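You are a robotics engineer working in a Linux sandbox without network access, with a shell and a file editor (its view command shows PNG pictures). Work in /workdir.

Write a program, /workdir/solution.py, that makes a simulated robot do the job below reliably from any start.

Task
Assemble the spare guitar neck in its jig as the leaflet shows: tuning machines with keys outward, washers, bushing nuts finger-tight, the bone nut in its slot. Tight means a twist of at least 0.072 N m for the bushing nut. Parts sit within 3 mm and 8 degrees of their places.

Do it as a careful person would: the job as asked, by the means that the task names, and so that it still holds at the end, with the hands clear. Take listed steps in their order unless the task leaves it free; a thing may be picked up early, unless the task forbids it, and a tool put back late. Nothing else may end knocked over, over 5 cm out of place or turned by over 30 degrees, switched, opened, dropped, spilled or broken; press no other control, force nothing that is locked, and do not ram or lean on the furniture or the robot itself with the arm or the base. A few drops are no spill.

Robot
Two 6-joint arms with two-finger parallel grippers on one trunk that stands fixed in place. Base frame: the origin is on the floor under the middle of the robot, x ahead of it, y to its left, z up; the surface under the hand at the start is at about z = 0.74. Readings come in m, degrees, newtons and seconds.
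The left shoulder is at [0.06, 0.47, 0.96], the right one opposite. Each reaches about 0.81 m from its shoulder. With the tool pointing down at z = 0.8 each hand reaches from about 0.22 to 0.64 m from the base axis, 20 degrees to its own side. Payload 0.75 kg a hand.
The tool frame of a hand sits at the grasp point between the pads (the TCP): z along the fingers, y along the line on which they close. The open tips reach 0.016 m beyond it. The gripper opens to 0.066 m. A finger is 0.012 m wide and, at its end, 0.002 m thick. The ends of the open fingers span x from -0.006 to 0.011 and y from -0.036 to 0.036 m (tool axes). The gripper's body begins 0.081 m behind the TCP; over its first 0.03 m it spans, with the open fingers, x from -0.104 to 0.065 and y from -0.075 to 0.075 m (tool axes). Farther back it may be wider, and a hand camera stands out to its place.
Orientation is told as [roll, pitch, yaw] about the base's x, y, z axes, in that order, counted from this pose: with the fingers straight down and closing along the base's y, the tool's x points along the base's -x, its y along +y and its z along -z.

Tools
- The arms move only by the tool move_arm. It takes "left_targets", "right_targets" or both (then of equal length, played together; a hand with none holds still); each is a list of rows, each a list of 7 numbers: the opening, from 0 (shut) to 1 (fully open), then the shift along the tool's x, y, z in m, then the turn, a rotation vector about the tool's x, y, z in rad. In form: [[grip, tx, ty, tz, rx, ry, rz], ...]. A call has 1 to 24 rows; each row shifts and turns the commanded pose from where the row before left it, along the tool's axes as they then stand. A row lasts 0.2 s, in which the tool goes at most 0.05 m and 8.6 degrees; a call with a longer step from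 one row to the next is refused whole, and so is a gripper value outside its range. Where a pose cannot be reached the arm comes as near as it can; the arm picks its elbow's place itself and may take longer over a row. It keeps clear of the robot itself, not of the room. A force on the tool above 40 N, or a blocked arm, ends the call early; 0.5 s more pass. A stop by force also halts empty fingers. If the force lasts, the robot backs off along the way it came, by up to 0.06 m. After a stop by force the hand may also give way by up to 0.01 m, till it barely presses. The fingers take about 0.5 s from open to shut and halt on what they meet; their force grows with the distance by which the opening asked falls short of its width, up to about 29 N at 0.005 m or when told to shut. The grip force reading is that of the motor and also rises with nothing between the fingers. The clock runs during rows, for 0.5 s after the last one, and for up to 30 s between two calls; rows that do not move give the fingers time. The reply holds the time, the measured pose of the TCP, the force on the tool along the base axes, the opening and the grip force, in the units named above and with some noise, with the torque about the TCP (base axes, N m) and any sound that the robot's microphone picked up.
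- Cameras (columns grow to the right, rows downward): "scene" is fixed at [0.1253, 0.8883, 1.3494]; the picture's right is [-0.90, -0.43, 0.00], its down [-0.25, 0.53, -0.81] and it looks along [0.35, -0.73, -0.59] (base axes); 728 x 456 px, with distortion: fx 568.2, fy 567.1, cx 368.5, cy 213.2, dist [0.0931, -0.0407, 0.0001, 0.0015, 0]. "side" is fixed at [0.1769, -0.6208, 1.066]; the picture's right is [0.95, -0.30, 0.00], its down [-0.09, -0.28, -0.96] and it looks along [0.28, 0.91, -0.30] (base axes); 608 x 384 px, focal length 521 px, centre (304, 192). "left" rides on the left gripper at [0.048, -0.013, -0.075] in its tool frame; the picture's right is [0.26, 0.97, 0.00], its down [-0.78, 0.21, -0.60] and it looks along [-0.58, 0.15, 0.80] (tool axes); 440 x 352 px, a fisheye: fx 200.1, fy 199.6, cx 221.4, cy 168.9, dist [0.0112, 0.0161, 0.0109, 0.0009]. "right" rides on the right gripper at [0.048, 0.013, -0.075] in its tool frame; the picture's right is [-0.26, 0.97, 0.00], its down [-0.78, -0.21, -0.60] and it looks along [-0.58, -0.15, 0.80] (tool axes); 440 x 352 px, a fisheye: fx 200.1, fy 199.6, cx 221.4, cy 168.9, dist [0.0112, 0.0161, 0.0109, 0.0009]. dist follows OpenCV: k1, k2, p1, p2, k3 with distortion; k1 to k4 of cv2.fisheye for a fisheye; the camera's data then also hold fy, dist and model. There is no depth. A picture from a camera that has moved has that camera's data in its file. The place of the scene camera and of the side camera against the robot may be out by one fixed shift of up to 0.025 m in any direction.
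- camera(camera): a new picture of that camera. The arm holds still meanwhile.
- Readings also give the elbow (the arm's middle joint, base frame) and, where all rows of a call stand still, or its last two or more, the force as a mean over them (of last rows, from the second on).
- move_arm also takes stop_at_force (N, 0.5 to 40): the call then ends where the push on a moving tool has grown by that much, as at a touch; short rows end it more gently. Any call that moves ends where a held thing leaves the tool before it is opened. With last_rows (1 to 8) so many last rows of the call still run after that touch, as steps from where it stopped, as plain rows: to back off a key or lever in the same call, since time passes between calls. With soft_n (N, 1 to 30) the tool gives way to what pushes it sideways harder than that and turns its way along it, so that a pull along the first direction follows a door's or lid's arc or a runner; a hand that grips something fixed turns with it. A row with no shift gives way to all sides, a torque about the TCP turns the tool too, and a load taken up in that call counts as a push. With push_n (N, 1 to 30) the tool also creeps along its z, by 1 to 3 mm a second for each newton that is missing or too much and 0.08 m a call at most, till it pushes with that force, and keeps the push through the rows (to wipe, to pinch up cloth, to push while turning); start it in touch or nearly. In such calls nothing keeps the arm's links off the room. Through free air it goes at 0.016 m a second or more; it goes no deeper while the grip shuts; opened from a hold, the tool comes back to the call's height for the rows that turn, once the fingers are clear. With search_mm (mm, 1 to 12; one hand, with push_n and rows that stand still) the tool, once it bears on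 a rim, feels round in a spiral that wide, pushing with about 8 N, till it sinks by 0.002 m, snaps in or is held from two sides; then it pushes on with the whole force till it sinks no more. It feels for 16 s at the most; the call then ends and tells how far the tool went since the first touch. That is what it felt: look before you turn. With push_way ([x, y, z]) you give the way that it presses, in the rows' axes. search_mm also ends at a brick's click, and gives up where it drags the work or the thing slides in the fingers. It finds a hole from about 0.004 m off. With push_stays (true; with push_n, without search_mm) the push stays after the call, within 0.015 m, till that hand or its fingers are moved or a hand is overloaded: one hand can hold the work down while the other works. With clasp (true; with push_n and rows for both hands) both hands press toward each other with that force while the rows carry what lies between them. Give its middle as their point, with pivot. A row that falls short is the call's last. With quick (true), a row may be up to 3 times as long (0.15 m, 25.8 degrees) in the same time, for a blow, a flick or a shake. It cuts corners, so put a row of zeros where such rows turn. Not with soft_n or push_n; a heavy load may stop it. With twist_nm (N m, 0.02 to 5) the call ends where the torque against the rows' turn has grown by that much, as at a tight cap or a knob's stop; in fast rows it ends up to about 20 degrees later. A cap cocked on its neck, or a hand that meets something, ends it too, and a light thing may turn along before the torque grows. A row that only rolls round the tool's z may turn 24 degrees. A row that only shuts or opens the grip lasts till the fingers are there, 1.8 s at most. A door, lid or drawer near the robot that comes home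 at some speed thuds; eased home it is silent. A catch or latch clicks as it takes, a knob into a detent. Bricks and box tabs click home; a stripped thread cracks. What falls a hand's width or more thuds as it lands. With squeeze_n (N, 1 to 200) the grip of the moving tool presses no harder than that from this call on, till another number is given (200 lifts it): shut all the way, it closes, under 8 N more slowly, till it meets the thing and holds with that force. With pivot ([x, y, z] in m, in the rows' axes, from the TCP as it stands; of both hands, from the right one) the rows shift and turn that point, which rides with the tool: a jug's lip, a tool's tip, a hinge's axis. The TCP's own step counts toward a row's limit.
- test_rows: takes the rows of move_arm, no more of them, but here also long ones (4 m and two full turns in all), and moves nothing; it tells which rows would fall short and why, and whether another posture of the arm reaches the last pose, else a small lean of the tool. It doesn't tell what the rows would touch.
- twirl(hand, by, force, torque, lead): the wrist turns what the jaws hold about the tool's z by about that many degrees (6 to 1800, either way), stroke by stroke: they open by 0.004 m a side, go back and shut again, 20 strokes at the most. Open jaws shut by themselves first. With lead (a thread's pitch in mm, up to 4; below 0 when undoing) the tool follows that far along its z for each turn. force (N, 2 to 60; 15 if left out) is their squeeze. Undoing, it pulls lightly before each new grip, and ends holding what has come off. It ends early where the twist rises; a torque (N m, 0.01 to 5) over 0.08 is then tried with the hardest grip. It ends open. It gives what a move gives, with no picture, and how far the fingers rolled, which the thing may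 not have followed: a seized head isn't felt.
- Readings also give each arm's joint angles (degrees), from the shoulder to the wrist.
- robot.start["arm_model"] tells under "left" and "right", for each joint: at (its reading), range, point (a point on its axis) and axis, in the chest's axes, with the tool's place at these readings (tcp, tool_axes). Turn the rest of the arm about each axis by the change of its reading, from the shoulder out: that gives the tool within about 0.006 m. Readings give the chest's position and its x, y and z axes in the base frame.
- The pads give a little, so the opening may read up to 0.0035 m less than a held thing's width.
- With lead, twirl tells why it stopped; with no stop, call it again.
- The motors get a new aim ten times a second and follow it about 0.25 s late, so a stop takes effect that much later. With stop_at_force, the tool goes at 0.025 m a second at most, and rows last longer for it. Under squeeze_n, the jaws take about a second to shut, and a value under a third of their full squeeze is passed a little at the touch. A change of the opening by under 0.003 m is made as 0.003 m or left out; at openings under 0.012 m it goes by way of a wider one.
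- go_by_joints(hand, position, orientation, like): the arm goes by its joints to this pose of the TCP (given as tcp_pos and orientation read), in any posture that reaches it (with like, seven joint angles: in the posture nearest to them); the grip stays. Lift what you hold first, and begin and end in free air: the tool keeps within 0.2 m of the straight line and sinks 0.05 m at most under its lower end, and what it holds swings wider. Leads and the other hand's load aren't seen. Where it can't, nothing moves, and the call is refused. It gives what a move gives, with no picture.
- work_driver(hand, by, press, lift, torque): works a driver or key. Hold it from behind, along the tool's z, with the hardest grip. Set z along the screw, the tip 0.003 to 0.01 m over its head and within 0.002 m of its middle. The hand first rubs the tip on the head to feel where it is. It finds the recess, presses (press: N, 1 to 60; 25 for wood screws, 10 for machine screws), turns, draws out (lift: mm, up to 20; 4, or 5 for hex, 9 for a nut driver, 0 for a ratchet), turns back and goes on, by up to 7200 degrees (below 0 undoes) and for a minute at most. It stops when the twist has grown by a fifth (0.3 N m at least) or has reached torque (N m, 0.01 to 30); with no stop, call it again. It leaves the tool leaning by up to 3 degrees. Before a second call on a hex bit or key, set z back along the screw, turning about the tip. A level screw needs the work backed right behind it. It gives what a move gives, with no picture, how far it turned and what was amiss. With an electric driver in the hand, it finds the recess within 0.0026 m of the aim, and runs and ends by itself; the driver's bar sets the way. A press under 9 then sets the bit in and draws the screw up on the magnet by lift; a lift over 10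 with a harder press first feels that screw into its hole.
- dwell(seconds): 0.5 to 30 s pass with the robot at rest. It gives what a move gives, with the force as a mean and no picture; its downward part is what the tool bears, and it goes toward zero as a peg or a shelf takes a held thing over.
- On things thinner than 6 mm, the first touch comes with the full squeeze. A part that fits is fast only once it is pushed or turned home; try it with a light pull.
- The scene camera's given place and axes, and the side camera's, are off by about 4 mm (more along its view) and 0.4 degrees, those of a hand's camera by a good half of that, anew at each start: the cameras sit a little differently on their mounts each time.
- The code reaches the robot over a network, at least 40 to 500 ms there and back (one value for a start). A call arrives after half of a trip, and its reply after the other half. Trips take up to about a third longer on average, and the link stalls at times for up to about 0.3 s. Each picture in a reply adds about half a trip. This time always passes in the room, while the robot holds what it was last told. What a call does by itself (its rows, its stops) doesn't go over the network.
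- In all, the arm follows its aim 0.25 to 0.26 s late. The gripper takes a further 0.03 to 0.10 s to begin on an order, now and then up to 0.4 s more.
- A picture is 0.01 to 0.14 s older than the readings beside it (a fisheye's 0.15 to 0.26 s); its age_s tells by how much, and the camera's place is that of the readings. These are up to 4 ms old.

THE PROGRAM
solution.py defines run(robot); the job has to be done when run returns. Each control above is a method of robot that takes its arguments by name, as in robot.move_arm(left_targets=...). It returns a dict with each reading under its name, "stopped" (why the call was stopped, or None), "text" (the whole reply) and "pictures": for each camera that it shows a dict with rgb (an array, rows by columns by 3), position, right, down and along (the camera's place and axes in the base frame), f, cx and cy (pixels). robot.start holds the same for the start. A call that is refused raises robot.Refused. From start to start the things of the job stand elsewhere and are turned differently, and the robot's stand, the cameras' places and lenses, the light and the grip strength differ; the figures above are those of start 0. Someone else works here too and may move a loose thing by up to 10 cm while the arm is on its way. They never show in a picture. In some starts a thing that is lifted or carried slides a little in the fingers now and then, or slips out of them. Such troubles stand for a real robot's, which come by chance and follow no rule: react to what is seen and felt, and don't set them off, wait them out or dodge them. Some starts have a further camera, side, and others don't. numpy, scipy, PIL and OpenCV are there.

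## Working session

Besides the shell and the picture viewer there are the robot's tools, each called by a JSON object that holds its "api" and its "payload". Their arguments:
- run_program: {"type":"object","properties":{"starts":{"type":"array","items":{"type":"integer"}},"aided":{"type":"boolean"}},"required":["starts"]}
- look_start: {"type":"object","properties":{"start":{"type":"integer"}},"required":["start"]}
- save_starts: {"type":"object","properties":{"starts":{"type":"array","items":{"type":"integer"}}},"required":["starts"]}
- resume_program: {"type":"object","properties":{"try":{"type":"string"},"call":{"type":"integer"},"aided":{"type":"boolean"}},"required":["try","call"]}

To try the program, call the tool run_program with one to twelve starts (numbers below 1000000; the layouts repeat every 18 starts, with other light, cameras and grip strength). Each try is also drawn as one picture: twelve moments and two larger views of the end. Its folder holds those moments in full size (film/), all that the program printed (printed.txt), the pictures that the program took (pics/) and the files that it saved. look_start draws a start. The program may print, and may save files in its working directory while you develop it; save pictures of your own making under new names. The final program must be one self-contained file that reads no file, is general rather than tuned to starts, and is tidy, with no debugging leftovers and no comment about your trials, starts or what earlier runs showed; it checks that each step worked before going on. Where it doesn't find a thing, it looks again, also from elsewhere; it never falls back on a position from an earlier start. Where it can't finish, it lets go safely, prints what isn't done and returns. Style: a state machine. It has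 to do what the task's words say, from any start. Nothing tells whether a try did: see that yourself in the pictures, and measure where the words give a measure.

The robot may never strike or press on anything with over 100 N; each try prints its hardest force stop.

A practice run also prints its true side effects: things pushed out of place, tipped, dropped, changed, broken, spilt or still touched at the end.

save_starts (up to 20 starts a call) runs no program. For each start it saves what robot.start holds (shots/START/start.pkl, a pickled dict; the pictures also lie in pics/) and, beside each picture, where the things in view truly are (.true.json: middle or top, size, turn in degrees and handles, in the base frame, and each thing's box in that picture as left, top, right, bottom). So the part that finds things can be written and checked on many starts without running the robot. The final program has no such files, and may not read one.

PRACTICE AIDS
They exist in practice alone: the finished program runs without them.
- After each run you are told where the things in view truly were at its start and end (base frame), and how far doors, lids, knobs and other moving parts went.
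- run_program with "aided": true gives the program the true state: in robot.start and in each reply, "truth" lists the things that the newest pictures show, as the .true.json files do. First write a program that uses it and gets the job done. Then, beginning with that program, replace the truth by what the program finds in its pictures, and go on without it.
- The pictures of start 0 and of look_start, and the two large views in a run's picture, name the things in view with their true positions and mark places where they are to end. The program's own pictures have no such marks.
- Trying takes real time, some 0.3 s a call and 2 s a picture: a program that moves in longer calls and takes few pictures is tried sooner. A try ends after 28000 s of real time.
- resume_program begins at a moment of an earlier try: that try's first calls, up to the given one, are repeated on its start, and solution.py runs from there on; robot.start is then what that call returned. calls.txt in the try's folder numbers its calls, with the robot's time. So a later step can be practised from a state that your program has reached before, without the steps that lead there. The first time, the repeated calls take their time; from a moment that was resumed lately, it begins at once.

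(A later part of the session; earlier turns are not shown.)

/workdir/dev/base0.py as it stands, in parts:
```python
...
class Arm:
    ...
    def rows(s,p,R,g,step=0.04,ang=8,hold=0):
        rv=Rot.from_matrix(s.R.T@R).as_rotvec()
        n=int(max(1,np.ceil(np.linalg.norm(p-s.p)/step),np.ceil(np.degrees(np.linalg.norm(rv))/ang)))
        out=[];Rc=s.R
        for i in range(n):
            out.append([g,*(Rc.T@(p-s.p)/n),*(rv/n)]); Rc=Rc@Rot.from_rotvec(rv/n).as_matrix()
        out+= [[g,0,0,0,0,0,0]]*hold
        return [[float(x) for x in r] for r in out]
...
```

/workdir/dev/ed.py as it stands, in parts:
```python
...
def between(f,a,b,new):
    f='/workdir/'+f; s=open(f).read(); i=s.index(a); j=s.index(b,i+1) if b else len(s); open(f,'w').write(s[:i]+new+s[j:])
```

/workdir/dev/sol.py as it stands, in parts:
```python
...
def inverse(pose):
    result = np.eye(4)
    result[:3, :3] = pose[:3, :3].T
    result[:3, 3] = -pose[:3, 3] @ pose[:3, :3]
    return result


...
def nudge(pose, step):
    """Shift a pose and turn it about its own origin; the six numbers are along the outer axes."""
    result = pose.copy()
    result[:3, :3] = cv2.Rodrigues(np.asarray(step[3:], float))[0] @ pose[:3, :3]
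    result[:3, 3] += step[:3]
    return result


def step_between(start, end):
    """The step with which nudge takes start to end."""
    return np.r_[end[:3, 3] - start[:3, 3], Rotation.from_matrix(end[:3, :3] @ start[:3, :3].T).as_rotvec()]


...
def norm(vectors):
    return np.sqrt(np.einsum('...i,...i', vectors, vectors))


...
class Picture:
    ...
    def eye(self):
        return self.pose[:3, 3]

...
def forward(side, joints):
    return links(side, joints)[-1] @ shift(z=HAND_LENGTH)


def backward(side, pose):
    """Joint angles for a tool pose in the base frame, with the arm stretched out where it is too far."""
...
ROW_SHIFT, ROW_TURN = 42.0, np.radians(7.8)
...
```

```bash
cd /workdir && cat src/i_fasten.py src/j_bone.py src/k_survey.py
```

```text
# ---------------------------------------------------------------- washers and bushing nuts

POST_HEIGHT = 17.5
THREAD_START, NUT_HOME = -0.8, Washer.THICKNESS - Nut.STEM
FIRST_RESISTANCE = 0.09
AIMS = [(-0.8, 0.6), (-0.8, 1.3), (-1.6, 0.8), (-0.6, 0), (0.3, 0.8), (-1.8, -0.4), (-0.6, -1), (-0.6, 2.2), (-2.6, 1.4),
        (1.2, 1.6), (0.8, -0.8), (-2.8, 0), (1.8, 0.4), (-0.8, -2)]
STROKE = np.linspace(30, -30, 9)


def leans_at_post(bench, arm, post):
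    """The least and the most that a tool can lean while it puts something on a post."""
    leans = [lean for lean in range(0, 46, 2) if all(
        arm.reaches(bench.on_headstock(post, height, arm.bearing(post)) @ shift(6) @ corner_grip(0, 1, lean))
        for height in (0, POST_HEIGHT + 18))]
    return (min(leans), max(leans)) if leans else (180, 180)


def post_rating(bench, posts, most_tilt):
    """Rates a grasp of a ring by how far the ring would have to tilt, and the tool to lean, at a post."""
    leans = {(arm, post): leans_at_post(bench, arm, post) for arm in bench.arms for post in posts}

    def rate(post, arm, grasp):
        lean = np.clip(lean_of(grasp), *leans[arm, post])
        return 6 - 6 * ((lean - lean_of(grasp)) / most_tilt) ** 2 - (lean / 20) ** 2

    return rate


def over_post(bench, arm, post):
    """Bring a held ring down till a post's top stands in it, aiming round about if it lands on that top."""
    top = bench.on_headstock(post, POST_HEIGHT, arm.bearing(post))
    least, most = leans_at_post(bench, arm, post)

    def tool(x, y, z):
        lean = np.clip(lean_of(inverse(arm.held)), least - 2 * isinstance(arm.load, Nut), most + 4)
        return top @ shift(x, y, z) @ pointing(0, lean) @ shift(*-arm.held[:3, 3])

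    convey(bench, arm, arm.standoff(tool(0, 0, -6), point=arm.held[:3, 3]))
    for x, y in AIMS:
        check_hand(bench, arm)
        entered = tool(x, y, -6)
        if arm.stretch(entered) > LONGEST_REACH + 4:
            break
        arm.approach(entered, arm.held[:3, 3])
        hover = inverse(top) @ arm.load_pose
        arm.glide(entered, free=False)
        debug('over', (x, y), hover[:3, 3], (inverse(top) @ arm.load_pose)[:3, 3])
        if (inverse(top) @ arm.load_pose)[2, 3] < -3.5:
            return
        arm.glide(arm.standoff(entered, point=arm.held[:3, 3]))
    raise Trouble(f'a {arm.load.NAME} does not go over its post')


def check_washer(bench, pictures, washer, post):
    """Look whether a washer lies round its post. The bare hole looks a little like one."""
    pose, score = fit_outline(pictures, Washer.OUTLINE, bench.on_headstock(post), (1, 1, 0.5, 0, 0, 0))
    debug('washer', post, (pose - bench.on_headstock(post))[:3, 3], round(100 * score))
    washer.pose = bench.on_headstock(post)
    if score > 0.74 and norm((pose - washer.pose)[:3, 3]) < 3:
        washer.post, washer.done = post, True
    return washer.done


def fit_washer(bench, posts):
    """Put a washer on one of the posts."""
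    arm, post = fetch(bench, Washer, posts, post_rating(bench, posts, 32))
    washer = arm.load
    over_post(bench, arm, post)
    lowest = np.r_[carry(arm.load_pose, washer.corners), carry(arm.pose, TIP_CORNERS)][:, 2].min()
    arm.sink(shift(*bench.on_headstock(post)[:3, 3] - [*arm.load_pose[:2, 3], lowest]) @ arm.pose)
    release(bench, arm)
    if not (check_washer(bench, [bench.look(arm)], washer, post)
            or check_washer(bench, look_over(bench, [bench.on_headstock(post)[:3, 3]], distance=150), washer, post)):
        bench.lose(washer)
        raise Trouble('a washer has missed its post')


def start_nut(bench, posts):
    """Set a nut on one of the posts and start its thread."""
    arm, post = fetch(bench, Nut, posts, post_rating(bench, posts, 1))
    over_post(bench, arm, post)
    foot = upright(*arm.load_pose[:2, 3], bench.on_headstock(post)[2, 3], heading(arm.load_pose))
    nut = arm.load
    nut.pose, nut.post = bench.on_headstock(post, THREAD_START, heading(foot)), post

    def tool(height, yaw=0.0):
        return foot @ upright(0, 0, height, yaw) @ inverse(arm.held)

    arm.sink(tool(-3))
    debug('sunk', (inverse(foot) @ arm.load_pose)[:3, 3])
    swing = [yaw for yaw in STROKE if arm.reaches(shift(z=3) @ tool(0, yaw))]
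    for attempt in range(4):
        arm.work([tool(-5 - 2 * attempt, yaw) for yaw in [yaw for yaw in swing[::-1] if yaw > 0 or attempt] + swing[1:]], pace=40)
        debug('swing', len(swing), round((inverse(foot) @ arm.load_pose)[2, 3], 1))
        if (inverse(foot) @ arm.load_pose)[2, 3] < THREAD_START + 1.2:
            break
    arm.stay()
    nut.pose = bench.on_headstock(post, THREAD_START, heading(arm.load_pose))
    release(bench, arm)


def nut_height(bench, arm, nut):
    """Look how far above the headstock the end of a nut's stem stands."""
    post = nut.post
    expected = bench.on_headstock(post, (THREAD_START + NUT_HOME) / 2, heading(nut.pose))
    nut.pose, score = fit_outline([bench.look(arm)], Nut.ON_POST, expected, (0.3, 0.3, 2, 0, 0, 20))
    height = (inverse(bench.on_headstock(post)) @ nut.pose)[2, 3]
    debug('height', height, round(wrap(heading(nut.pose) - heading(arm.pose), 60)), round(100 * score))
    return height


def twist_nut(arm, poses, flats, stepwise):
    """Grip a nut and turn it along the poses, stepwise once it resists.

    Returns the poses passed and whether the nut has forced the shut fingers apart. That takes their whole strength,
    about 0.1 N m, and so tells that it is tight.
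    """
    done = 0
    if stepwise:
        arm.set_opening(0)
    else:
        try:
            arm.work(poses[1:], 0, pace=40, lead=1, twist_nm=FIRST_RESISTANCE)
            return poses, False
        except Stopped:
            done = np.argmin([abs(wrap(heading(arm.pose) - heading(pose))) for pose in poses])
    while done + 1 < len(poses):
        done += 1
        arm.work([poses[done]], pace=40)
        if flats + 0.4 < arm.opening < flats + 2:
            return poses[:done + 1], True
    return poses, False


def tighten_nut(bench, nut):
    """Run a nut down by sixths of a turn, with the leaning hand swinging about its axis, till it is tight."""
    def stroke(arm, lean):
        return [bench.on_headstock(nut.post, Washer.THICKNESS + 1.2, arm.bearing(nut.post) + yaw) @ corner_grip(0, 1.2, lean)
                for yaw in STROKE]

    leans = {arm: arm.least_lean(lambda lean: [shift(z=14) @ pose for pose in stroke(arm, lean)]) for arm in bench.arms}
    arm = min(bench.arms, key=leans.get)
    poses = stroke(arm, leans[arm])
    bench.take(arm).travel(arm.standoff(shift(z=1.5) @ poses[0]), nut.OPENING + 4)
    heights = [nut_height(bench, arm, nut)]
    debug('tighten', nut.post, arm.side, leans[arm])
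    arm.land(shift(z=1.5) @ poses[0], 2.0)
    arm.set_opening(0)
    if arm.opening < nut.GRIP[0] - 1:
        nut.post = None
        bench.lose(nut)
        raise Trouble('a bushing nut has missed its post')
    bias, widths, forced = np.zeros(3), [nut.WIDTH], 0
    for count in range(1, 73):
        passed, tight = twist_nut(arm, [shift(*-bias) @ pose for pose in poses], np.median(widths),
                                  forced or heights[-1] < NUT_HOME + 0.3 and count > 34)
        forced = forced + 1 if tight else 0
        widths.append(arm.opening)
        arm.work(passed[::-1], nut.OPENING, pace=40, lead=1)
        miss = carry(arm.pose, TIP) - carry(poses[0], TIP)
        bias = np.clip(bias + 0.4 * miss, -3, 3)
        debug('stroke', count, widths[-1], len(passed), forced, miss)
        if count % 6 == 0 or forced == 2:
            arm.anchor(arm.command)
            heights.append(nut_height(bench, arm, nut))
            if forced == 2 or len(heights) > 3 and heights[-1] > max(heights[-4] - 0.7, NUT_HOME + 2):
                break
    arm.slide(shift(z=30) @ arm.pose)
    if forced < 2 or heights[-1] > NUT_HOME + 2:
        raise Trouble('a bushing nut does not run down its thread')
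    nut.done = True


# ---------------------------------------------------------------- the bone nut

LIP = LIP_TOP - SLOT_FLOOR


def slot_pose(bench):
    return bench.neck.pose @ shift(0, np.mean(SLOT), SLOT_FLOOR)


def seat_bone(bench, arm):
    """Set the bone nut on the slot's lip, slide it against the fretboard's end and work it down there."""
    def tool(x, y, z, yaw=0.0):
        return slot_pose(bench) @ upright(x, y, z, yaw) @ inverse(arm.held)

    def offset():
        return (inverse(slot_pose(bench)) @ arm.load_pose)[:3, 3]

    back = -3.5
    convey(bench, arm, arm.standoff(tool(0, back, LIP)))
    for attempt in range(5):
        check_hand(bench, arm)
        arm.land(tool(0, back, LIP), 1.0, press=1.5)
        debug('bone landed', offset())
        if offset()[2] > LIP + 1.4:
            back -= 1.2
        else:
            arm.work([tool(0, 4 + attempt, LIP - 2)], pace=1.5)
            debug('bone pushed', offset())
            wiggle = [tool(-1.5, 3, -3, yaw * (1 + attempt / 2)) for yaw in (0, 1.2, -1.2, 0.8, -0.8, 0)]
            arm.work(wiggle + [tool(-1.5, 0, -5)], pace=3)
            debug('bone down', offset())
            if offset()[2] < LIP - 1.5 and abs(offset()[1]) < 3.2:
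                break
        arm.slide(arm.standoff(tool(0, back, LIP)))
    else:
        raise Trouble('the bone nut does not go into its slot')
    aim = np.array([-1.5, offset()[1], -1.0])
    for _ in range(8):
        if abs(offset()[0]) < 0.8:
            break
        aim[0] -= 0.7 * np.clip(offset()[0], -1.5, 1.5)
        arm.work([tool(*aim)], pace=1.0)
        debug('bone centred', offset())
    arm.stay()
    arm.load.pose = slot_pose(bench) @ shift(offset()[0])
    release(bench, arm)


def fit_bone(bench):
    model = Bone(np.eye(4))
    arm, _ = fetch(bench, Bone, [None], lambda _, arm, grasp: bench.merit(
        arm, model, grasp, [slot_pose(bench) @ shift(0, y, z) for y, z in ((-5, LIP), (5, 0))]))
    bone = arm.load
    seat_bone(bench, arm)
    pictures = [bench.look(arm)] + look_over(bench, [slot_pose(bench)[:3, 3]], 50, 130)
    if not sight(pictures, bone, (1, 1, 1, 3, 1, 1)):
        bench.lose(bone)
        raise Trouble('the bone nut has missed its slot')
    off = inverse(slot_pose(bench)) @ bone.pose
    debug('bone', off[:3, 3], tilt_of(off), heading(off))
    if norm(off[:3, 3]) > 2.2 or tilt_of(off) > 7:
        raise Trouble('the bone nut is not down in its slot')
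    bone.done = True


# ---------------------------------------------------------------- getting to know the bench

ALL_ROUND = np.arange(-180, 180, 4)


def lattice(xs, ys):
    """Points on the table in rows that go back and forth."""
    return [np.array([x, y, 0.0]) for index, y in enumerate(ys) for x in xs[::1 if index % 2 else -1]]


def locate_jig(bench, count):
    """Make the jig, as all cameras together see it, the origin of the world; each time with the hands elsewhere."""
    views = bench.robot.start['pictures']
    for arm in bench.arms:
        arm.anchor(arm.command)
        if count:
            aside = -SIDES[arm.side] * (240 + 100 * np.sin(2.4 * count))
            arm.travel(bench.calibration.base @ shift(320, aside, 1050) @ pointing(0, 15))
    if count:
        views = {name: bench.robot.camera(camera=name)['pictures'][name] for name in views}
    pictures = [Picture(view) for view in views.values()]
    for picture in pictures:
        picture.pose = shift(z=-TABLE_HEIGHT) @ picture.pose
    score, pose = search_body(pictures, bench.jig, 0.0, (100, 900, -500, 700), ALL_ROUND)
    debug('jig', round(100 * score), pose[:2, 3], heading(pose))
    if score < 0.42:
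        raise Trouble('the jig is not in sight')
    bench.calibration.set_origin(shift(z=TABLE_HEIGHT) @ pose)
    bench.located = [bench.jig]


def orient(bench, arm):
    """Find the jig's plate in an arm's camera, and so where that arm stands; then look at it from other sides."""
    calibration, points = bench.calibration, np.array([(x, y, 15.0) for x in (-40, 40) for y in (-60, 150)])
    before = copy.deepcopy((calibration.errors, calibration.covariance))
    for distance, yaw in ((270, 0), (320, arm.bearing((0, 0))), (230, -arm.bearing((0, 0)) / 3)):
        calibration.errors, calibration.covariance = copy.deepcopy(before)
        if bench.take(arm).watch((-10, 20, 0), distance, yaw, 20.0):
            narrow = arm.picture()
            arm.set_opening(FULL_OPENING)
            picture = arm.picture()
            score, pose = search_body([picture], bench.jig, 0.0, (-200, 200, -250, 750), np.arange(-12, 13, 4))
            calibration.absorb_points(picture, points, picture.project(carry(pose, points)), 4.0)
            fitting, due = calibration.absorb_edges(picture, [bench.jig]).get(bench.jig, (0, 1))
            debug('orient', arm.side, round(100 * score), pose[:2, 3], heading(pose), fitting, due)
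            if fitting > max(40, 0.55 * due):
                break
    else:
        raise Trouble(f'the {arm.side} hand does not find the jig')
    pictures = [narrow, picture]
    for yaw in (1, 1.9):
        if arm.watch((-20, -10 * SIDES[arm.side], 0), 190, yaw * arm.bearing((0, 0))):
            pictures.append(bench.look(arm))
    if not calibration.absorb_fingers(arm.side, pictures):
        raise Trouble(f'the {arm.side} camera does not show its fingers')
    bench.oriented.append(arm)
    debug('fingers', calibration.errors[arm.side][18:21])


def look_over(bench, points, yaw=0.0, distance=200.0):
    """Pictures of these points, each from the arm that is nearer."""
    pictures = []
    for arm in sorted(bench.arms, key=lambda arm: norm(arm.pose[:2, 3])):
        for point in points:
            if bench.nearer_arm(point) is arm and arm.vantage(point, distance, yaw) is not None:
                bench.take(arm).watch(point, distance, yaw)
                pictures.append(bench.look(arm))
    return pictures


def locate_body(bench, pictures, body, levels, yaws, spread):
    """Find a body that lies at one of these levels."""
    score, pose = max((search_body(pictures, body, level, TABLE, yaws, bench.located * (len(levels) == 1))
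                       for level in levels), key=lambda entry: entry[0])
    debug('body', round(100 * score), pose[:3, 3], heading(pose))
    if score < 0.45:
        raise Trouble(f'the {"neck" if body is bench.neck else "parts board"} is not in sight')
    body.pose = pose
    bench.calibration.loosen(body, spread)
    bench.located.append(body)


def locate_bodies(bench, pictures):
    """Find the neck, at first on its rest, and the parts board; they then sharpen the pictures' poses."""
    flat = (4, 4, 0.01, 0.01, 0.01, 0.7)
    if bench.neck not in bench.located and bench.rest in bench.located:
        locate_body(bench, pictures, bench.neck, range(0, 61, 15), ALL_ROUND, (4, 4, 8, 2, 4, 1))
    if bench.neck not in bench.located:
        locate_body(bench, pictures, bench.neck, [REST_TOP], ALL_ROUND, flat)
    if bench.board not in bench.located:
        locate_body(bench, pictures, bench.board, [0.0], ALL_ROUND / 2, flat)
    for picture in pictures:
        if bench.rest not in bench.located:
            bench.rest.pose = shift(z=-REST_TOP) @ bench.neck.pose
        bench.calibration.absorb_edges(picture, bench.bodies)
    bench.located = list(bench.bodies)
    debug('bodies', bench.neck.pose[:3, 3], heading(bench.neck.pose), bench.board.pose[:3, 3], heading(bench.board.pose))


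def locate_table(bench, pictures):
    """Outline the part of the table that the pictures show."""
    grid = table_grid(TABLE, 2.0)
    pale = cv2.morphologyEx(np.uint8(likeness_map(pictures, grid, 'table') > 0.85), cv2.MORPH_OPEN, np.ones((9, 9)))
    if pale.sum() < 5000:
        raise Trouble('the table is not in sight')
    bench.table = Prism(cv2.convexHull(grid[pale > 0][:, :2].astype(np.float32))[:, 0], -1, 0)
    debug('table', bench.table.outline.min(0), bench.table.outline.max(0))


def survey(bench, count):
    """Look over the whole table, each time from other places, for whatever is not yet located."""
    swerve = np.array([np.sin(2.4 * count), np.sin(1.7 * count), 0])
    columns = (-160, -55, 55, 160)[:3 + min(count, 1)]
    points = [point + (25, 55, 0) * swerve for point in lattice(columns, range(-200, 561, 126))]
    pictures = look_over(bench, points, 35 * swerve[0])
    if bench.table is None:
        locate_table(bench, pictures)
    if len(bench.located) < len(bench.bodies):
        locate_bodies(bench, pictures)
    find_parts(bench, pictures, count > 0)


def search_near(bench, part):
    """Look for a lost part where it was last, then round about. A washer may have come down round a post."""
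    centre, pictures, before = part.centre * [1, 1, 0], [], bench.missing(type(part))
    posts = [post for post in bench.open_posts(Washer) * (bench.neck_seated and isinstance(part, Washer))
             if norm(bench.on_headstock(post)[:2, 3] - centre[:2]) < 20]
    for radius, count, reach in ((25, 2, 70), (95, 6, 160)):
        if 0 < before == bench.missing(type(part)):
            pictures += look_over(bench, centre + np.c_[circle(radius, count), np.zeros(count)])
            if pictures and any(check_washer(bench, pictures, part, post) for post in posts):
                bench.parts.append(part)
            else:
                find_parts(bench, pictures, True, np.add.outer(centre[:2], (-reach, reach)).ravel(), 2)
```

```bash
cd /workdir && cat src/l_finder.py src/m_job.py; cat dev/mock.py; cat exp/hooks.py; cat exp/cap.py; cat build.py
```

```text
# ---------------------------------------------------------------- finding the small parts

WORK_AREA = (-300, 230, -270, 660)


def views_of(bench, pictures, point, count=3):
    """The pictures that show a place best, with nothing in the way."""
    around = point + np.c_[circle(7, 4), np.zeros(4)]
    views = []
    for picture in pictures:
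        quality, rays = picture.view_of(around).min(), around - picture.eye
        if quality > 0.02 and (trace(bench.located, picture.eye, rays / norm(rays)[:, None])[2] > norm(rays) - 6).all():
            views.append((quality, picture))
    views.sort(key=lambda view: -view[0])
    return [picture for quality, picture in views[:count] if quality > 0.15 * views[0][0]]


def cluttered_tiles(bench, pictures, area):
    """Groups of places at which the pictures agree that something small lies on the table or on the kit."""
    grid = table_grid(area, 1.5)
    grid[..., 2] = surface(grid, bench.supports())
    sums, weights = 0.0, 1e-6
    for picture in pictures:
        weight = cv2.erode(picture.view_of(grid + 8 * Z), np.ones((7, 7)))
        clutter = cv2.remap(picture.clutter(), picture.project(grid + 8 * Z).astype(np.float32), None, cv2.INTER_LINEAR)
        sums, weights = sums + weight * np.log(clutter + 0.01), weights + weight
    cluttered = (weights > 0.03) & (np.exp(sums / weights) > 0.037) & (grid[..., 2] < 50)
    cluttered[cluttered] = bench.inside_table(grid[cluttered]) > 6
    for part in bench.parts:
        local = carry(inverse(part.pose), grid[cluttered] + 4 * Z)
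        cluttered[cluttered] = np.min([prism.distance(local) for prism in part.solids], 0) > 4
    for row, column in itertools.product(*(range(0, size, 10) for size in cluttered.shape)):
        tile = np.s_[row:row + 10, column:column + 10]
        if cluttered[tile].sum() > 5:
            yield grid[tile][cluttered[tile]]


def shaded_right(views, part):
    swatch = part.swatch()
    shades = np.concatenate([view.balance(view.read(view.project(swatch)))[view.shows(view.project(swatch))]
                             for view in views if len(swatch)] + [np.zeros((0, 3))])
    return len(shades) == 0 or part.SHADES[0] < (shades - COLOURS['table']).mean() < part.SHADES[1]


def recognise(bench, views, kind, places, fallen):
    """For each posture of a kind, the part that suits the views best at or near one of these places."""
    places = places[np.argsort(norm(places - places.mean(0)))]
    on_board = bool(surface(places[0], [bench.board]))
    for posture, yaws in kind.POSTURES + kind.ON_BOARD * on_board + kind.FALLEN * fallen:
        part, best = kind(posture), -1.0
        for yaw in yaws:
            poses = np.tile(turn(Z, yaw) @ posture, (len(places), 1, 1))
            poses[:, :3, 3] += places
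            scores = outline_scores(views[:2] if len(yaws) > 20 else views, part.outline, poses)
            if scores.max() > best:
                part.pose, best = poses[scores.argmax()], scores.max()
        if best > 0.55 * kind.SURE:
            spread = (0.8, 0.8, 0, 0, 0, (len(yaws) > 1) * yaws.step / 2)
            part.pose, part.score = fit_outline(views, part.outline, part.pose, spread, part.level_axes(), 5, 60)
            if shaded_right(views, part):
                yield part


def is_new(bench, part):
    """Whether a part has its place to itself."""
    taken = [other.centre for other in bench.parts] + [carry(body.pose, (*screw, 0)) for body in bench.bodies for screw in body.screws]
    return (norm((np.array(taken) - part.centre)[:, :2]).min() > 8
            and clearance(carry(part.pose, part.OUTLINE.points), 0, bench.parts + bench.bodies) > -0.8)


def find_parts(bench, pictures, fallen, area=WORK_AREA, credit=np.inf):
    """Add the missing parts that the pictures show to the bench; the large ones first, then the plainest."""
    kinds, found = [kind for kind in KINDS if bench.missing(kind)], []
    for places in cluttered_tiles(bench, pictures, area):
        views = views_of(bench, pictures, places.mean(0) + 8 * Z)
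        if views:
            found += [part for kind in kinds for part in recognise(bench, views, kind, places, fallen)]
    for part in sorted(found, key=lambda part: (not isinstance(part, Machine), 0.3 * bench.mistrust(part) - part.score)):
        if part.score > part.SURE and bench.missing(type(part)) and bench.mistrust(part) < credit and is_new(bench, part):
            bench.parts.append(part)
            debug('found', part.NAME, part.pose[:3, 3], round(tilt_of(part.pose)), round(100 * part.score))


# ---------------------------------------------------------------- the state machine

class Job:
    """The leaflet's steps as states. Each does one piece of work, checks it and returns the state that follows.

    A trouble leads through recover and search back to the first state; the states whose work stands pass on at once.
    """

    PATIENCE = 10

    def __init__(self, robot):
        self.bench, self.state = Bench(robot), self.orient
        self.surveys, self.troubles, self.fewest_left = 0, 0, np.inf

    def run(self):
        while self.state is not None:
            try:
                self.state = self.state()
            except (Trouble, self.bench.robot.Refused) as trouble:
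                self.state = self.react(trouble)
            if len(self.left_to_do()) < self.fewest_left:
                self.troubles, self.fewest_left = 0, len(self.left_to_do())
            self.bench.whim = min(self.troubles, 4) / 10
            milestone(self)
        for item in self.left_to_do():
            print('Not done:', item)

    def react(self, trouble):
        print(f'{self.state.__name__}: {trouble}')
        debug('TROUBLE', self.state.__name__, repr(trouble))
        self.troubles += 1
        if self.troubles > self.PATIENCE:
            return self.finish if self.troubles < self.PATIENCE + 4 else None
        return self.survey if isinstance(trouble, Missing) else self.recover

    def left_to_do(self):
        bench = self.bench

        def each(kind, words):
            return [f'a {kind.NAME} {words}'] * (kind.COUNT - sum(part.done for part in bench.known(kind)))

        return (each(Machine, 'is not in its pocket') + ['the neck is not in the jig'] * (not bench.neck_seated)
                + each(Washer, 'is not on its post') + each(Nut, 'is not tight') + each(Bone, 'is not in its slot'))

    def orient(self):
        bench = self.bench
        if not bench.oriented:
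            locate_jig(bench, self.troubles)
        for arm in bench.arms[::-1]:
            if arm not in bench.oriented:
                orient(bench, arm)
        return self.machines if len(bench.located) == len(bench.bodies) else self.survey

    def survey(self):
        self.surveys += 1
        survey(self.bench, self.surveys - 1)
        return self.machines

    def machines(self):
        bench = self.bench
        if bench.missing(Machine):
            raise Missing('a tuning machine is not in sight')
        if not bench.neck_seated and rearrange(bench, bench.in_the_way()):
            return self.machines
        if not bench.open_posts(Machine):
            return self.neck
        fit_machine(bench, bench.open_posts(Machine)[0])
        return self.machines

    def neck(self):
        if not self.bench.neck_seated:
            fit_neck(self.bench)
        return self.washers

    def washers(self):
        posts = self.bench.open_posts(Washer)
        if not posts:
            return self.nuts
        fit_washer(self.bench, posts)
        return self.washers

    def nuts(self):
        started = [nut for nut in self.bench.known(Nut) if nut.post is not None and not nut.done]
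        if started:
            tighten_nut(self.bench, started[0])
        elif self.bench.open_posts(Nut):
            start_nut(self.bench, self.bench.open_posts(Nut))
        else:
            return self.bone
        return self.nuts

    def bone(self):
        if self.left_to_do():
            fit_bone(self.bench)
        return self.finish

    def recover(self):
        free_hands(self.bench)
        return self.search

    def search(self):
        while self.bench.lost:
            search_near(self.bench, self.bench.lost.pop())
        return self.orient

    def finish(self):
        free_hands(self.bench)
        self.bench.take(None)
        return None


def free_hands(bench):
    """Let go of whatever the hands hold, without dropping it, and draw them up."""
    for arm in bench.arms:
        arm.send(arm.still(2))
        if arm.load is bench.neck:
            lay_neck(bench)
        elif arm.load is not None:
            set_aside(bench, arm)
        elif arm.aloft(arm.pose)[2, 3] > arm.pose[2, 3] + 1:
            arm.stay()
            arm.set_opening(max(arm.grip * FULL_OPENING, min(arm.opening + 10, FULL_OPENING) * (arm.grip == 0)))
            arm.slide(arm.aloft(arm.pose))


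def run(robot):
    Job(robot).run()
"""Kinematic mock: checks control flow and planning on the recorded surveys."""
from cands import *
import sol,time,traceback,copy,multiprocessing as mp
cv2.setNumThreads(1)
class Refused(Exception): pass
class Fake:
    Refused=Refused
    def __init__(s,b,log):
        s.b=b; s.cmd={a.side:forward(a.side,a.joints) for a in b.arms}; s.w={k:66. for k in SIDES}; s.n=0; s.t=0; s.worst=[]
        for a in b.arms: a.command=s.cmd[a.side].copy(); a.robot=s; a.friction.terms*=0; a.friction.learn=lambda *a:None; a.load=None; a.held=np.eye(4); a.width=0
    def reply(s):
        r=dict(stopped=None); s.n+=1
        for k,c in s.cmd.items():
            r[k+'_tcp_pos']=c[:3,3]/1000; r[k+'_orientation']=Rotation.from_matrix(c[:3,:3]@DOWN[:3,:3].T).as_euler('xyz',degrees=True); r[k+'_gripper_width']=s.w[k]/1000; r[k+'_joint angles']=[0]*7
        return r
    def move_arm(s,**kw):
        for a in s.b.arms:
            k=a.side
            for row in kw.get(k+'_targets',[]):
                assert norm(row[1:4])<.05 and norm(row[4:])<.15 and 0<=row[0]<=1,row
                s.cmd[k]=s.cmd[k]@nudge(np.eye(4),np.r_[1000*np.array(row[1:4]),row[4:]]); s.t+=.2
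                j=backward(k,s.cmd[k]); over=np.degrees(np.maximum(JOINT_RANGE[:,0]-j,j-JOINT_RANGE[:,1]))
                if over.max()>4: s.worst.append((STATE[0],k,int(over.argmax()),round(over.max())))
                if row[0]>0: s.w[k]=66*row[0]
                elif a.load is None:
                    tip=carry(a.pose,TIP); p=min(s.b.parts,key=lambda p:norm(p.centre-tip))
                    s.w[k]=44 if norm(p.centre-tip)>25 else 10.4 if isinstance(p,Nut) else np.mean(p.grip(inverse(p.pose)@a.pose))
        s.t+=.8
        return s.reply()
    def go_by_joints(s,hand,position,orientation,like):
        s.cmd[hand]=read_pose({hand+'_tcp_pos':position,hand+'_orientation':orientation},hand); s.t+=1; return s.reply()
STATE=['']
def job(r):
    r,seed=(r.split(':')+[''])[:2]
    b0,P,T=dataset(r); f=f'tmp/mock_{r}.pkl'; b=b0
    b.located=list(b.bodies); fresh(b); b.lost=[]; b.phantoms=[]; b.failures=[]; b.handy=[]; b.oriented=list(b.arms); b.random=np.random.default_rng(0); b.whim=0
    for body in b.bodies: body.corners=np.concatenate([np.r_[p.lower,p.upper] for p in body.solids])
    out=[]; sol.debug=lambda *a: out.append(' '.join(str(np.round(x) if isinstance(x,np.ndarray) else x) for x in a)) if a[0] in('fetch','TROUBLE') else None
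    locate_table(b,P)
    if os.path.exists(f): b.parts=pickle.load(open(f,'rb'))
    else: find_parts(b,P,False); pickle.dump(b.parts,open(f,'wb'))
    if seed:
        R=np.random.default_rng(int(seed)); b.parts=[p for p in b.parts if isinstance(p,(Washer,Bone))]; r+='_'+seed
        while b.missing(Machine):
            p=Machine(upright(R.uniform(-195,-50),R.uniform(-130,605),0,R.uniform(0,360)))
            if b.free_room(p,p.pose)>-1 and clearance(carry(p.pose,p.corners),12,b.parts)>0: b.parts.append(p)
        while b.missing(Nut):
            pose=upright(R.uniform(-207,91),R.uniform(-204,416),0,R.uniform(0,60)); pose[2,3]=surface(pose[:3,3],[b.board])
            p=Nut(pose@Nut.POSTURES[int(R.random()<.15)][0])
            if b.free_room(p,shift(z=2.1)@p.pose)>-0.5 and clearance(carry(p.pose,p.corners),8,b.parts)>0: b.parts.append(p)
    line=r[4:]+' found '+str([len(b.known(k)) for k in KINDS])+' inverted %d'%sum(astray(p.pose) for p in b.parts)
    for i in range(b.missing(Nut)): b.parts.append(Nut(upright(88,130+60*i,0)))
    for i in range(b.missing(Washer)): b.parts.append(Washer(upright(-100,-200+30*i,0)))
    b.robot=Fake(b,None)
    class Pic: fits={b.neck:(100,100)}
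    Bench.look=lambda s,arm:Pic
    sol.fit_outline=lambda pictures,outline,pose,*a,**k:(pose,1.2); sol.recognise=lambda *a:[]; sol.shaded_right=lambda *a:True
    sol.nut_height=lambda *a:NUT_HOME; real=sol.twist_nut
    def tw(arm,poses,flats,stepwise): return real(arm,poses,flats,False)[0],True
    sol.twist_nut=tw
    sol.survey=lambda *a:None; sol.search_near=lambda *a:None
    def ms(j): STATE[0]=j.state and j.state.__name__
    sol.milestone=ms
    j=Job.__new__(Job); j.bench=b; j.state=j.machines; j.surveys,j.troubles,j.fewest_left=1,0,np.inf; j.PATIENCE=1; t0=time.time()
    sol.print=lambda *a:None
    try: j.run()
    except Exception: out.append('TROUBLE '+traceback.format_exc(limit=-3))
    sol.twist_nut=real
    open(f'tmp/mock_{r}.txt','w').write('\n'.join(out)+'\n')
    w={}
    for e in b.robot.worst: w[e[:3]]=max(w.get(e[:3],0),e[3])
    print(line,'left',len(j.left_to_do()),'picks',sum(o[0]=='f' for o in out),'cpu',round(time.time()-t0),'t',round(b.robot.t),w,[o for o in out if o[0]=='T'][:1],[(p.NAME[:2],*p.pose[:2,3].round().tolist(),round(heading(p.pose)),round(tilt_of(p.pose))) for p in b.parts if not p.done][:4] if len(j.left_to_do()) else '',flush=True)
if __name__=='__main__':
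    with mp.Pool(2,maxtasksperchild=1) as p: p.map(job,sys.argv[1:] or RUNS,1)
# ---- development hooks (not part of the final program)
import pickle, traceback
LOG=[]; TAG=['']
np.set_printoptions(precision=2,suppress=True,linewidth=200)
def _slim(r): return {k:v for k,v in r.items() if k not in('text','pictures','arm_model')}
class Spy:
    def __init__(s,robot): s._r=robot; s.start=robot.start; s.Refused=robot.Refused; s.n=0; s.upto=0; s.origin=None; s.clock=0; s.truth=robot.start.get('truth'); LOG.append(dict(kind='start',reply={k:v for k,v in robot.start.items() if k not in('text','pictures')}))
    def __getattr__(s,name):
        f=getattr(s._r,name)
        def call(**kw):
            if s.n<s.upto:
                e=s.old[s.n+1]; assert e['kind']==name,(s.n,name,e['kind']); r=dict(e['reply'],text=e.get('text') or '')
                if name=='camera': r['pictures']={kw['camera']:dict(e['data'],rgb=cv2.imread(e['file'])[...,::-1])}
            else: r=f(**kw)
            s.n+=1; s.clock=r.get('clock',s.clock); s.truth=r.get('truth') or s.truth
            e=dict(kind=name,n=s.n,args=kw,reply=_slim(r),tag=TAG[0],clock=s.clock)
            if name=='camera' and s.n<=s.upto: e['file']=s.old[s.n]['file']
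            if name=='camera': e['data']={k:v for k,v in r['pictures'][kw['camera']].items() if k!='rgb'}
            elif r.get('stopped') or set(kw)&{'push_n','search_mm','twist_nm'} or name not in('move_arm','go_by_joints') or 'sound' in r.get('text',''): e['text']=r.get('text')
            LOG.append(e); return r
        return call
_pic=Arm.picture
def _picture(self):
    p=_pic(self); LOG[-1].update(side=self.side,joints=self.joints,opening=self.opening,pose=p.pose); p.entry=LOG[-1]; return p
Arm.picture=_picture
_absorb=Calibration.absorb_edges
def _absorb2(self,p,bodies):
    r=_absorb(self,p,bodies); p.entry.update(pose=p.pose,tool=self.tool(p.side,p.joints)); return r
Calibration.absorb_edges=_absorb2
_send=Arm.send
def _send2(self,rows,**kw):
    try: _send(self,rows,**kw)
    finally: LOG[-1].update(side=self.side,command=self.command,joints=self.joints,ways=self.ways.copy(),pose=self.pose)
Arm.send=_send2
_anchor=Arm.anchor
def _anchor2(self,c):
    _anchor(self,c); LOG[-1].update(side=self.side,command=self.command,joints=self.joints,ways=self.ways.copy(),pose=self.pose)
Arm.anchor=_anchor2
def save_log(): pickle.dump(LOG,open('log.pkl','wb'))
def note(**kw): LOG.append(dict(kind='note',tag=TAG[0],**kw))
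_real_run=globals().get('run')
def run(robot):
    try: (globals().get('experiment') or _real_run)(Spy(robot))
    except BaseException as e: print('CRASH',repr(e),[(f.name,f.lineno) for f in traceback.extract_tb(e.__traceback__)])
    finally: save_log()

import sys as _sys, types as _types, io as _io
def _register():
    m=_types.ModuleType('sol'); m.__dict__.update(globals()); _sys.modules['sol']=m
    for v in list(globals().values()):
        if isinstance(v,type) and v.__module__ in(__name__,'builtins') and v.__name__ in globals() and v not in(int,float,str):
            try: v.__module__='sol'
            except TypeError: pass
def checkpoint(robot,state,name=''):
    _register()
    class P(pickle.Pickler):
        def persistent_id(s,o): return 'robot' if o is robot else None
    with open('state_%d.pkl'%robot.n,'wb') as f: P(f).dump((state,robot.n,robot.origin))
    print('== checkpoint',name,'call',robot.n,'t=%.0f'%robot.clock)
def restore(robot,path):
    _register()
    class U(pickle.Unpickler):
        def persistent_load(s,p): return robot
    state,robot.n,robot.origin=U(open(path,'rb')).load(); return state
def true_things(robot,name):
    if robot.origin is None:
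        t=[t for t in robot.start['truth'] if t['name']=='guitar neck'][0]
        robot.origin=np.round((np.array(t['centre'])*1000-[633,215,0])/50)*50+[517.1,-25.25,0]; robot.origin[2]=740
    return [dict(t,pose=upright(*(np.array(t['centre'])*1000-robot.origin),t['yaw'])) for t in robot.truth if t['name']==name]
def debug(*a):
    t=' '.join(str(np.round(x,1) if isinstance(x,(np.ndarray,float)) and a[0]!='sight' else x) for x in a)
    n=next((e['n'] for e in LOG[::-1] if 'n' in e),0)
    with open('debug.txt','a') as f: f.write('%d %s\n'%(n,t))

_last=[None]
def milestone(job):
    robot=job.bench.robot; key=(len(job.left_to_do()),job.state and job.state.__name__,job.troubles)
    TAG[0]=str(key[1])
    if key!=_last[0] and job.state and robot.n!=getattr(job,'_n',None):
        job._n=robot.n; _register()
        class P(pickle.Pickler):
            def persistent_id(s,o): return 'robot' if o is robot else None
        with open('state_%d.pkl'%robot.n,'wb') as f: P(f).dump((job,robot.n,robot.origin))
        save_log(); debug('== state',key,'t=%.0f'%robot.clock)
    _last[0]=key
    if STOP and STOP(job): job.state=None
STOP=None
def replay(robot,run,upto):
    """The job of a run at its last saved state before a call; the calls up to that one are answered from the log."""
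    import glob
    d='/workdir/runs/'+run; log=pickle.load(open(d+'/log.pkl','rb'))
    fs=sorted((f for f in glob.glob(d+'/pics/*.png') if not f.split('/')[-1].startswith('000')),key=lambda f:int(f.split('/')[-1].split('_')[0]))
    for e,f in zip([e for e in log if e['kind']=='camera' and 'file' not in e],fs): e['file']=f
    robot.old={e['n']:e for e in log if 'n' in e}; robot.upto=upto
    n=max(k for k in (int(f.split('_')[-1][:-4]) for f in glob.glob(d+'/state_*.pkl')) if k<=upto)
    return restore(robot,d+'/state_%d.pkl'%n)
def ticket():
    import os
    k=0
    while True:
        try: os.mkdir('/workdir/tmp/tickets/%d'%k); return k
        except FileExistsError: k+=1
class Done(BaseException): pass
import time as _time
_t0=_time.time()
Job.PATIENCE=5
def STOP(job):
    if _time.time()-_t0>95*60: print('wall clock cap'); return True
import sys,glob
parts=[open(f).read() for f in sorted(glob.glob('/workdir/src/*.py'))]
out='/workdir/solution.py'
args=sys.argv[1:]
open('/workdir/dev/sol.py','w').write(''.join(parts)+'\n\ndef debug(*a): pass\ndef milestone(*a): pass\n')
if args!=['lib']:
    if args and args!=['final']: parts+=['\n\n'+open('/workdir/exp/hooks.py').read()]+['\n\n'+open(a).read() for a in args if a!='dev']
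    open(out,'w').write(''.join(parts)); compile(''.join(parts),out,'exec')
```

```bash
cd /workdir && cat dev/ed.py && cat exp/drop.py exp/res.py exp/notight.py exp/which.py && cat > tmp/e1.py <<'EOF'
import sys; sys.path.insert(0,'/workdir/dev')
from ed import *
# A
between('d_arm',"            start, goal = backward(self.side, self.command), forward(self.side, joints)\n","        return rows\n",
"""            start, whole = self.command, step_between(self.command, forward(self.side, joints))
            count = int(max(norm(whole[:3]) / ROW_SHIFT, norm(whole[3:]) / ROW_TURN)) + 1
            for index in range(1, count + 1):
                pose = nudge(start, whole * index / count)
                step = step_between(np.eye(4), inverse(self.command) @ pose)
                rows.append([self.grip, *map(float, step[:3] / 1000), *map(float, step[3:])])
                self.command = pose
""")
EOF
```

```text
def sub(f,a,b):
    f='/workdir/'+f; s=open(f).read(); assert s.count(a)==1,(f,a,s.count(a)); open(f,'w').write(s.replace(a,b))
def between(f,a,b,new):
    f='/workdir/'+f; s=open(f).read(); i=s.index(a); j=s.index(b,i+1) if b else len(s); open(f,'w').write(s[:i]+new+s[j:])
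def drops(robot):
    job=Job(robot); b=job.bench; R=np.random.default_rng(which(robot))
    job.orient(); job.survey(); job.state=job.search; milestone(job)
    todo=b.known(Machine)+b.known(Nut)+b.known(Bone)+b.known(Washer)[:2]
    for k,part in enumerate(todo):
        TAG[0]='drop'
        try:
            ways=b.takings(part,False)
            if not ways: continue
            _,arm,grasp=ways[0]
            if not pick(b,arm,part,grasp): continue
            for i in range(400):
                far=R.random()<0.3
                xy=np.array([R.uniform(-150,30 if far else -65),R.uniform(-190,540)])
                if not far and surface(np.r_[xy,0],[b.board])>0: continue
                if min(norm(p.centre[:2]-xy) for p in b.parts if p is not part)<(62 if isinstance(part,Machine) else 42)-i/20: continue
                goal=turn(Z,arm.bearing(xy)-arm.bearing(part.centre))@arm.pose
                at=carry(goal@arm.held,part.CENTRE); goal=shift(xy[0]-at[0],xy[1]-at[1])@goal
                goal=shift(z=(b.relief(part)(arm.bulk(goal))+9-arm.bulk(goal)[:,2]).max())@goal
                h=carry(goal@arm.held,part.corners)[:,2].min(); goal=shift(z=max(R.uniform(25,75)-h,0))@goal
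                if arm.reaches(goal) and arm.reaches(shift(z=20)@goal): break
            else:
                set_aside(b,arm); continue
            a=R.uniform(0,6.28); way=np.array([np.cos(a),np.sin(a),0])
            convey(b,arm,shift(*-24*way)@goal)
            rows=arm.rows_to(arm.commands_for(arm.line(arm.pose,arm.within_reach(shift(*30*way)@goal),12)))
            arm.grip=(arm.opening+5)/66
            for row in rows[1:]: row[0]=arm.grip
            part.pose=goal@arm.held; h=carry(part.pose,part.corners)[:,2].min(); arm.load=None
            try: arm.send(rows+arm.still(3))
            except Stopped: pass
            TAG[0]='fallen%d'%k; n0=robot.n; centre=np.r_[xy,0]
            P=look_over(b,centre+np.c_[circle(25,2),np.zeros(2)])
            near=sorted(true_things(robot,part.NAME),key=lambda t:norm(t['pose'][:2,3]-xy))
            debug('dropped',k,part.NAME,xy,'h',h,'->',[(t['pose'][:3,3].round().tolist(),t.get('tilt')) for t in near[:1]])
            note(drop=k,name=part.NAME,xy=xy,h=h,first=n0,last=robot.n)
            b.parts.remove(part); find_parts(b,P,True)
            if b.missing(type(part)): search_near(b,part)
        except Trouble as t:
            debug('TROUBLE',repr(t)); free_hands(b)
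    TAG[0]='again'; job.troubles=1; milestone(job)
    survey(b,1); job.troubles=2; milestone(job)
    for rep in range(3):
        for part in [p for p in b.parts if astray(p.pose)]:
            TAG[0]='right'
            if robot.clock>1500: return
            try:
                if part in b.parts and not rearrange(b,[part]): debug('no way',part.NAME,part.pose[:3,3],tilt_of(part.pose))
                elif part in b.parts:
                    arm=b.nearer_arm(part.centre); look_over(b,[part.centre*[1,1,0]],0,130)
                    near=sorted(true_things(robot,part.NAME),key=lambda t:norm(t['pose'][:2,3]-part.centre[:2]))
                    debug('righted',part.NAME,part.centre,round(tilt_of(part.pose)),[(t['pose'][:3,3].round().tolist(),t.get('tilt')) for t in near[:1]])
            except Trouble as t:
                debug('TROUBLE',repr(t)); free_hands(b)
                while b.lost: search_near(b,b.lost.pop())
            job.troubles+=1; milestone(job)
def experiment(robot):
    if which(robot) in (0,3,6,9,10,15): drops(robot)
    else: Job(robot).run()
def experiment(robot):
    job=restore(robot,open('/workdir/tmp/resume_path').read().strip()); job.run()
def tighten_nut(bench, nut): nut.done=True
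Job.PATIENCE=4
def which(robot):
    import glob
    for f in glob.glob('/workdir/shots/*/start.pkl'):
        s=pickle.load(open(f,'rb'))
        if np.allclose(s['pictures']['scene']['position'],robot.start['pictures']['scene']['position'],atol=2e-4) and abs(s['pictures']['scene']['f']-robot.start['pictures']['scene']['f'])<.05: return int(f.split('/')[-2])
```

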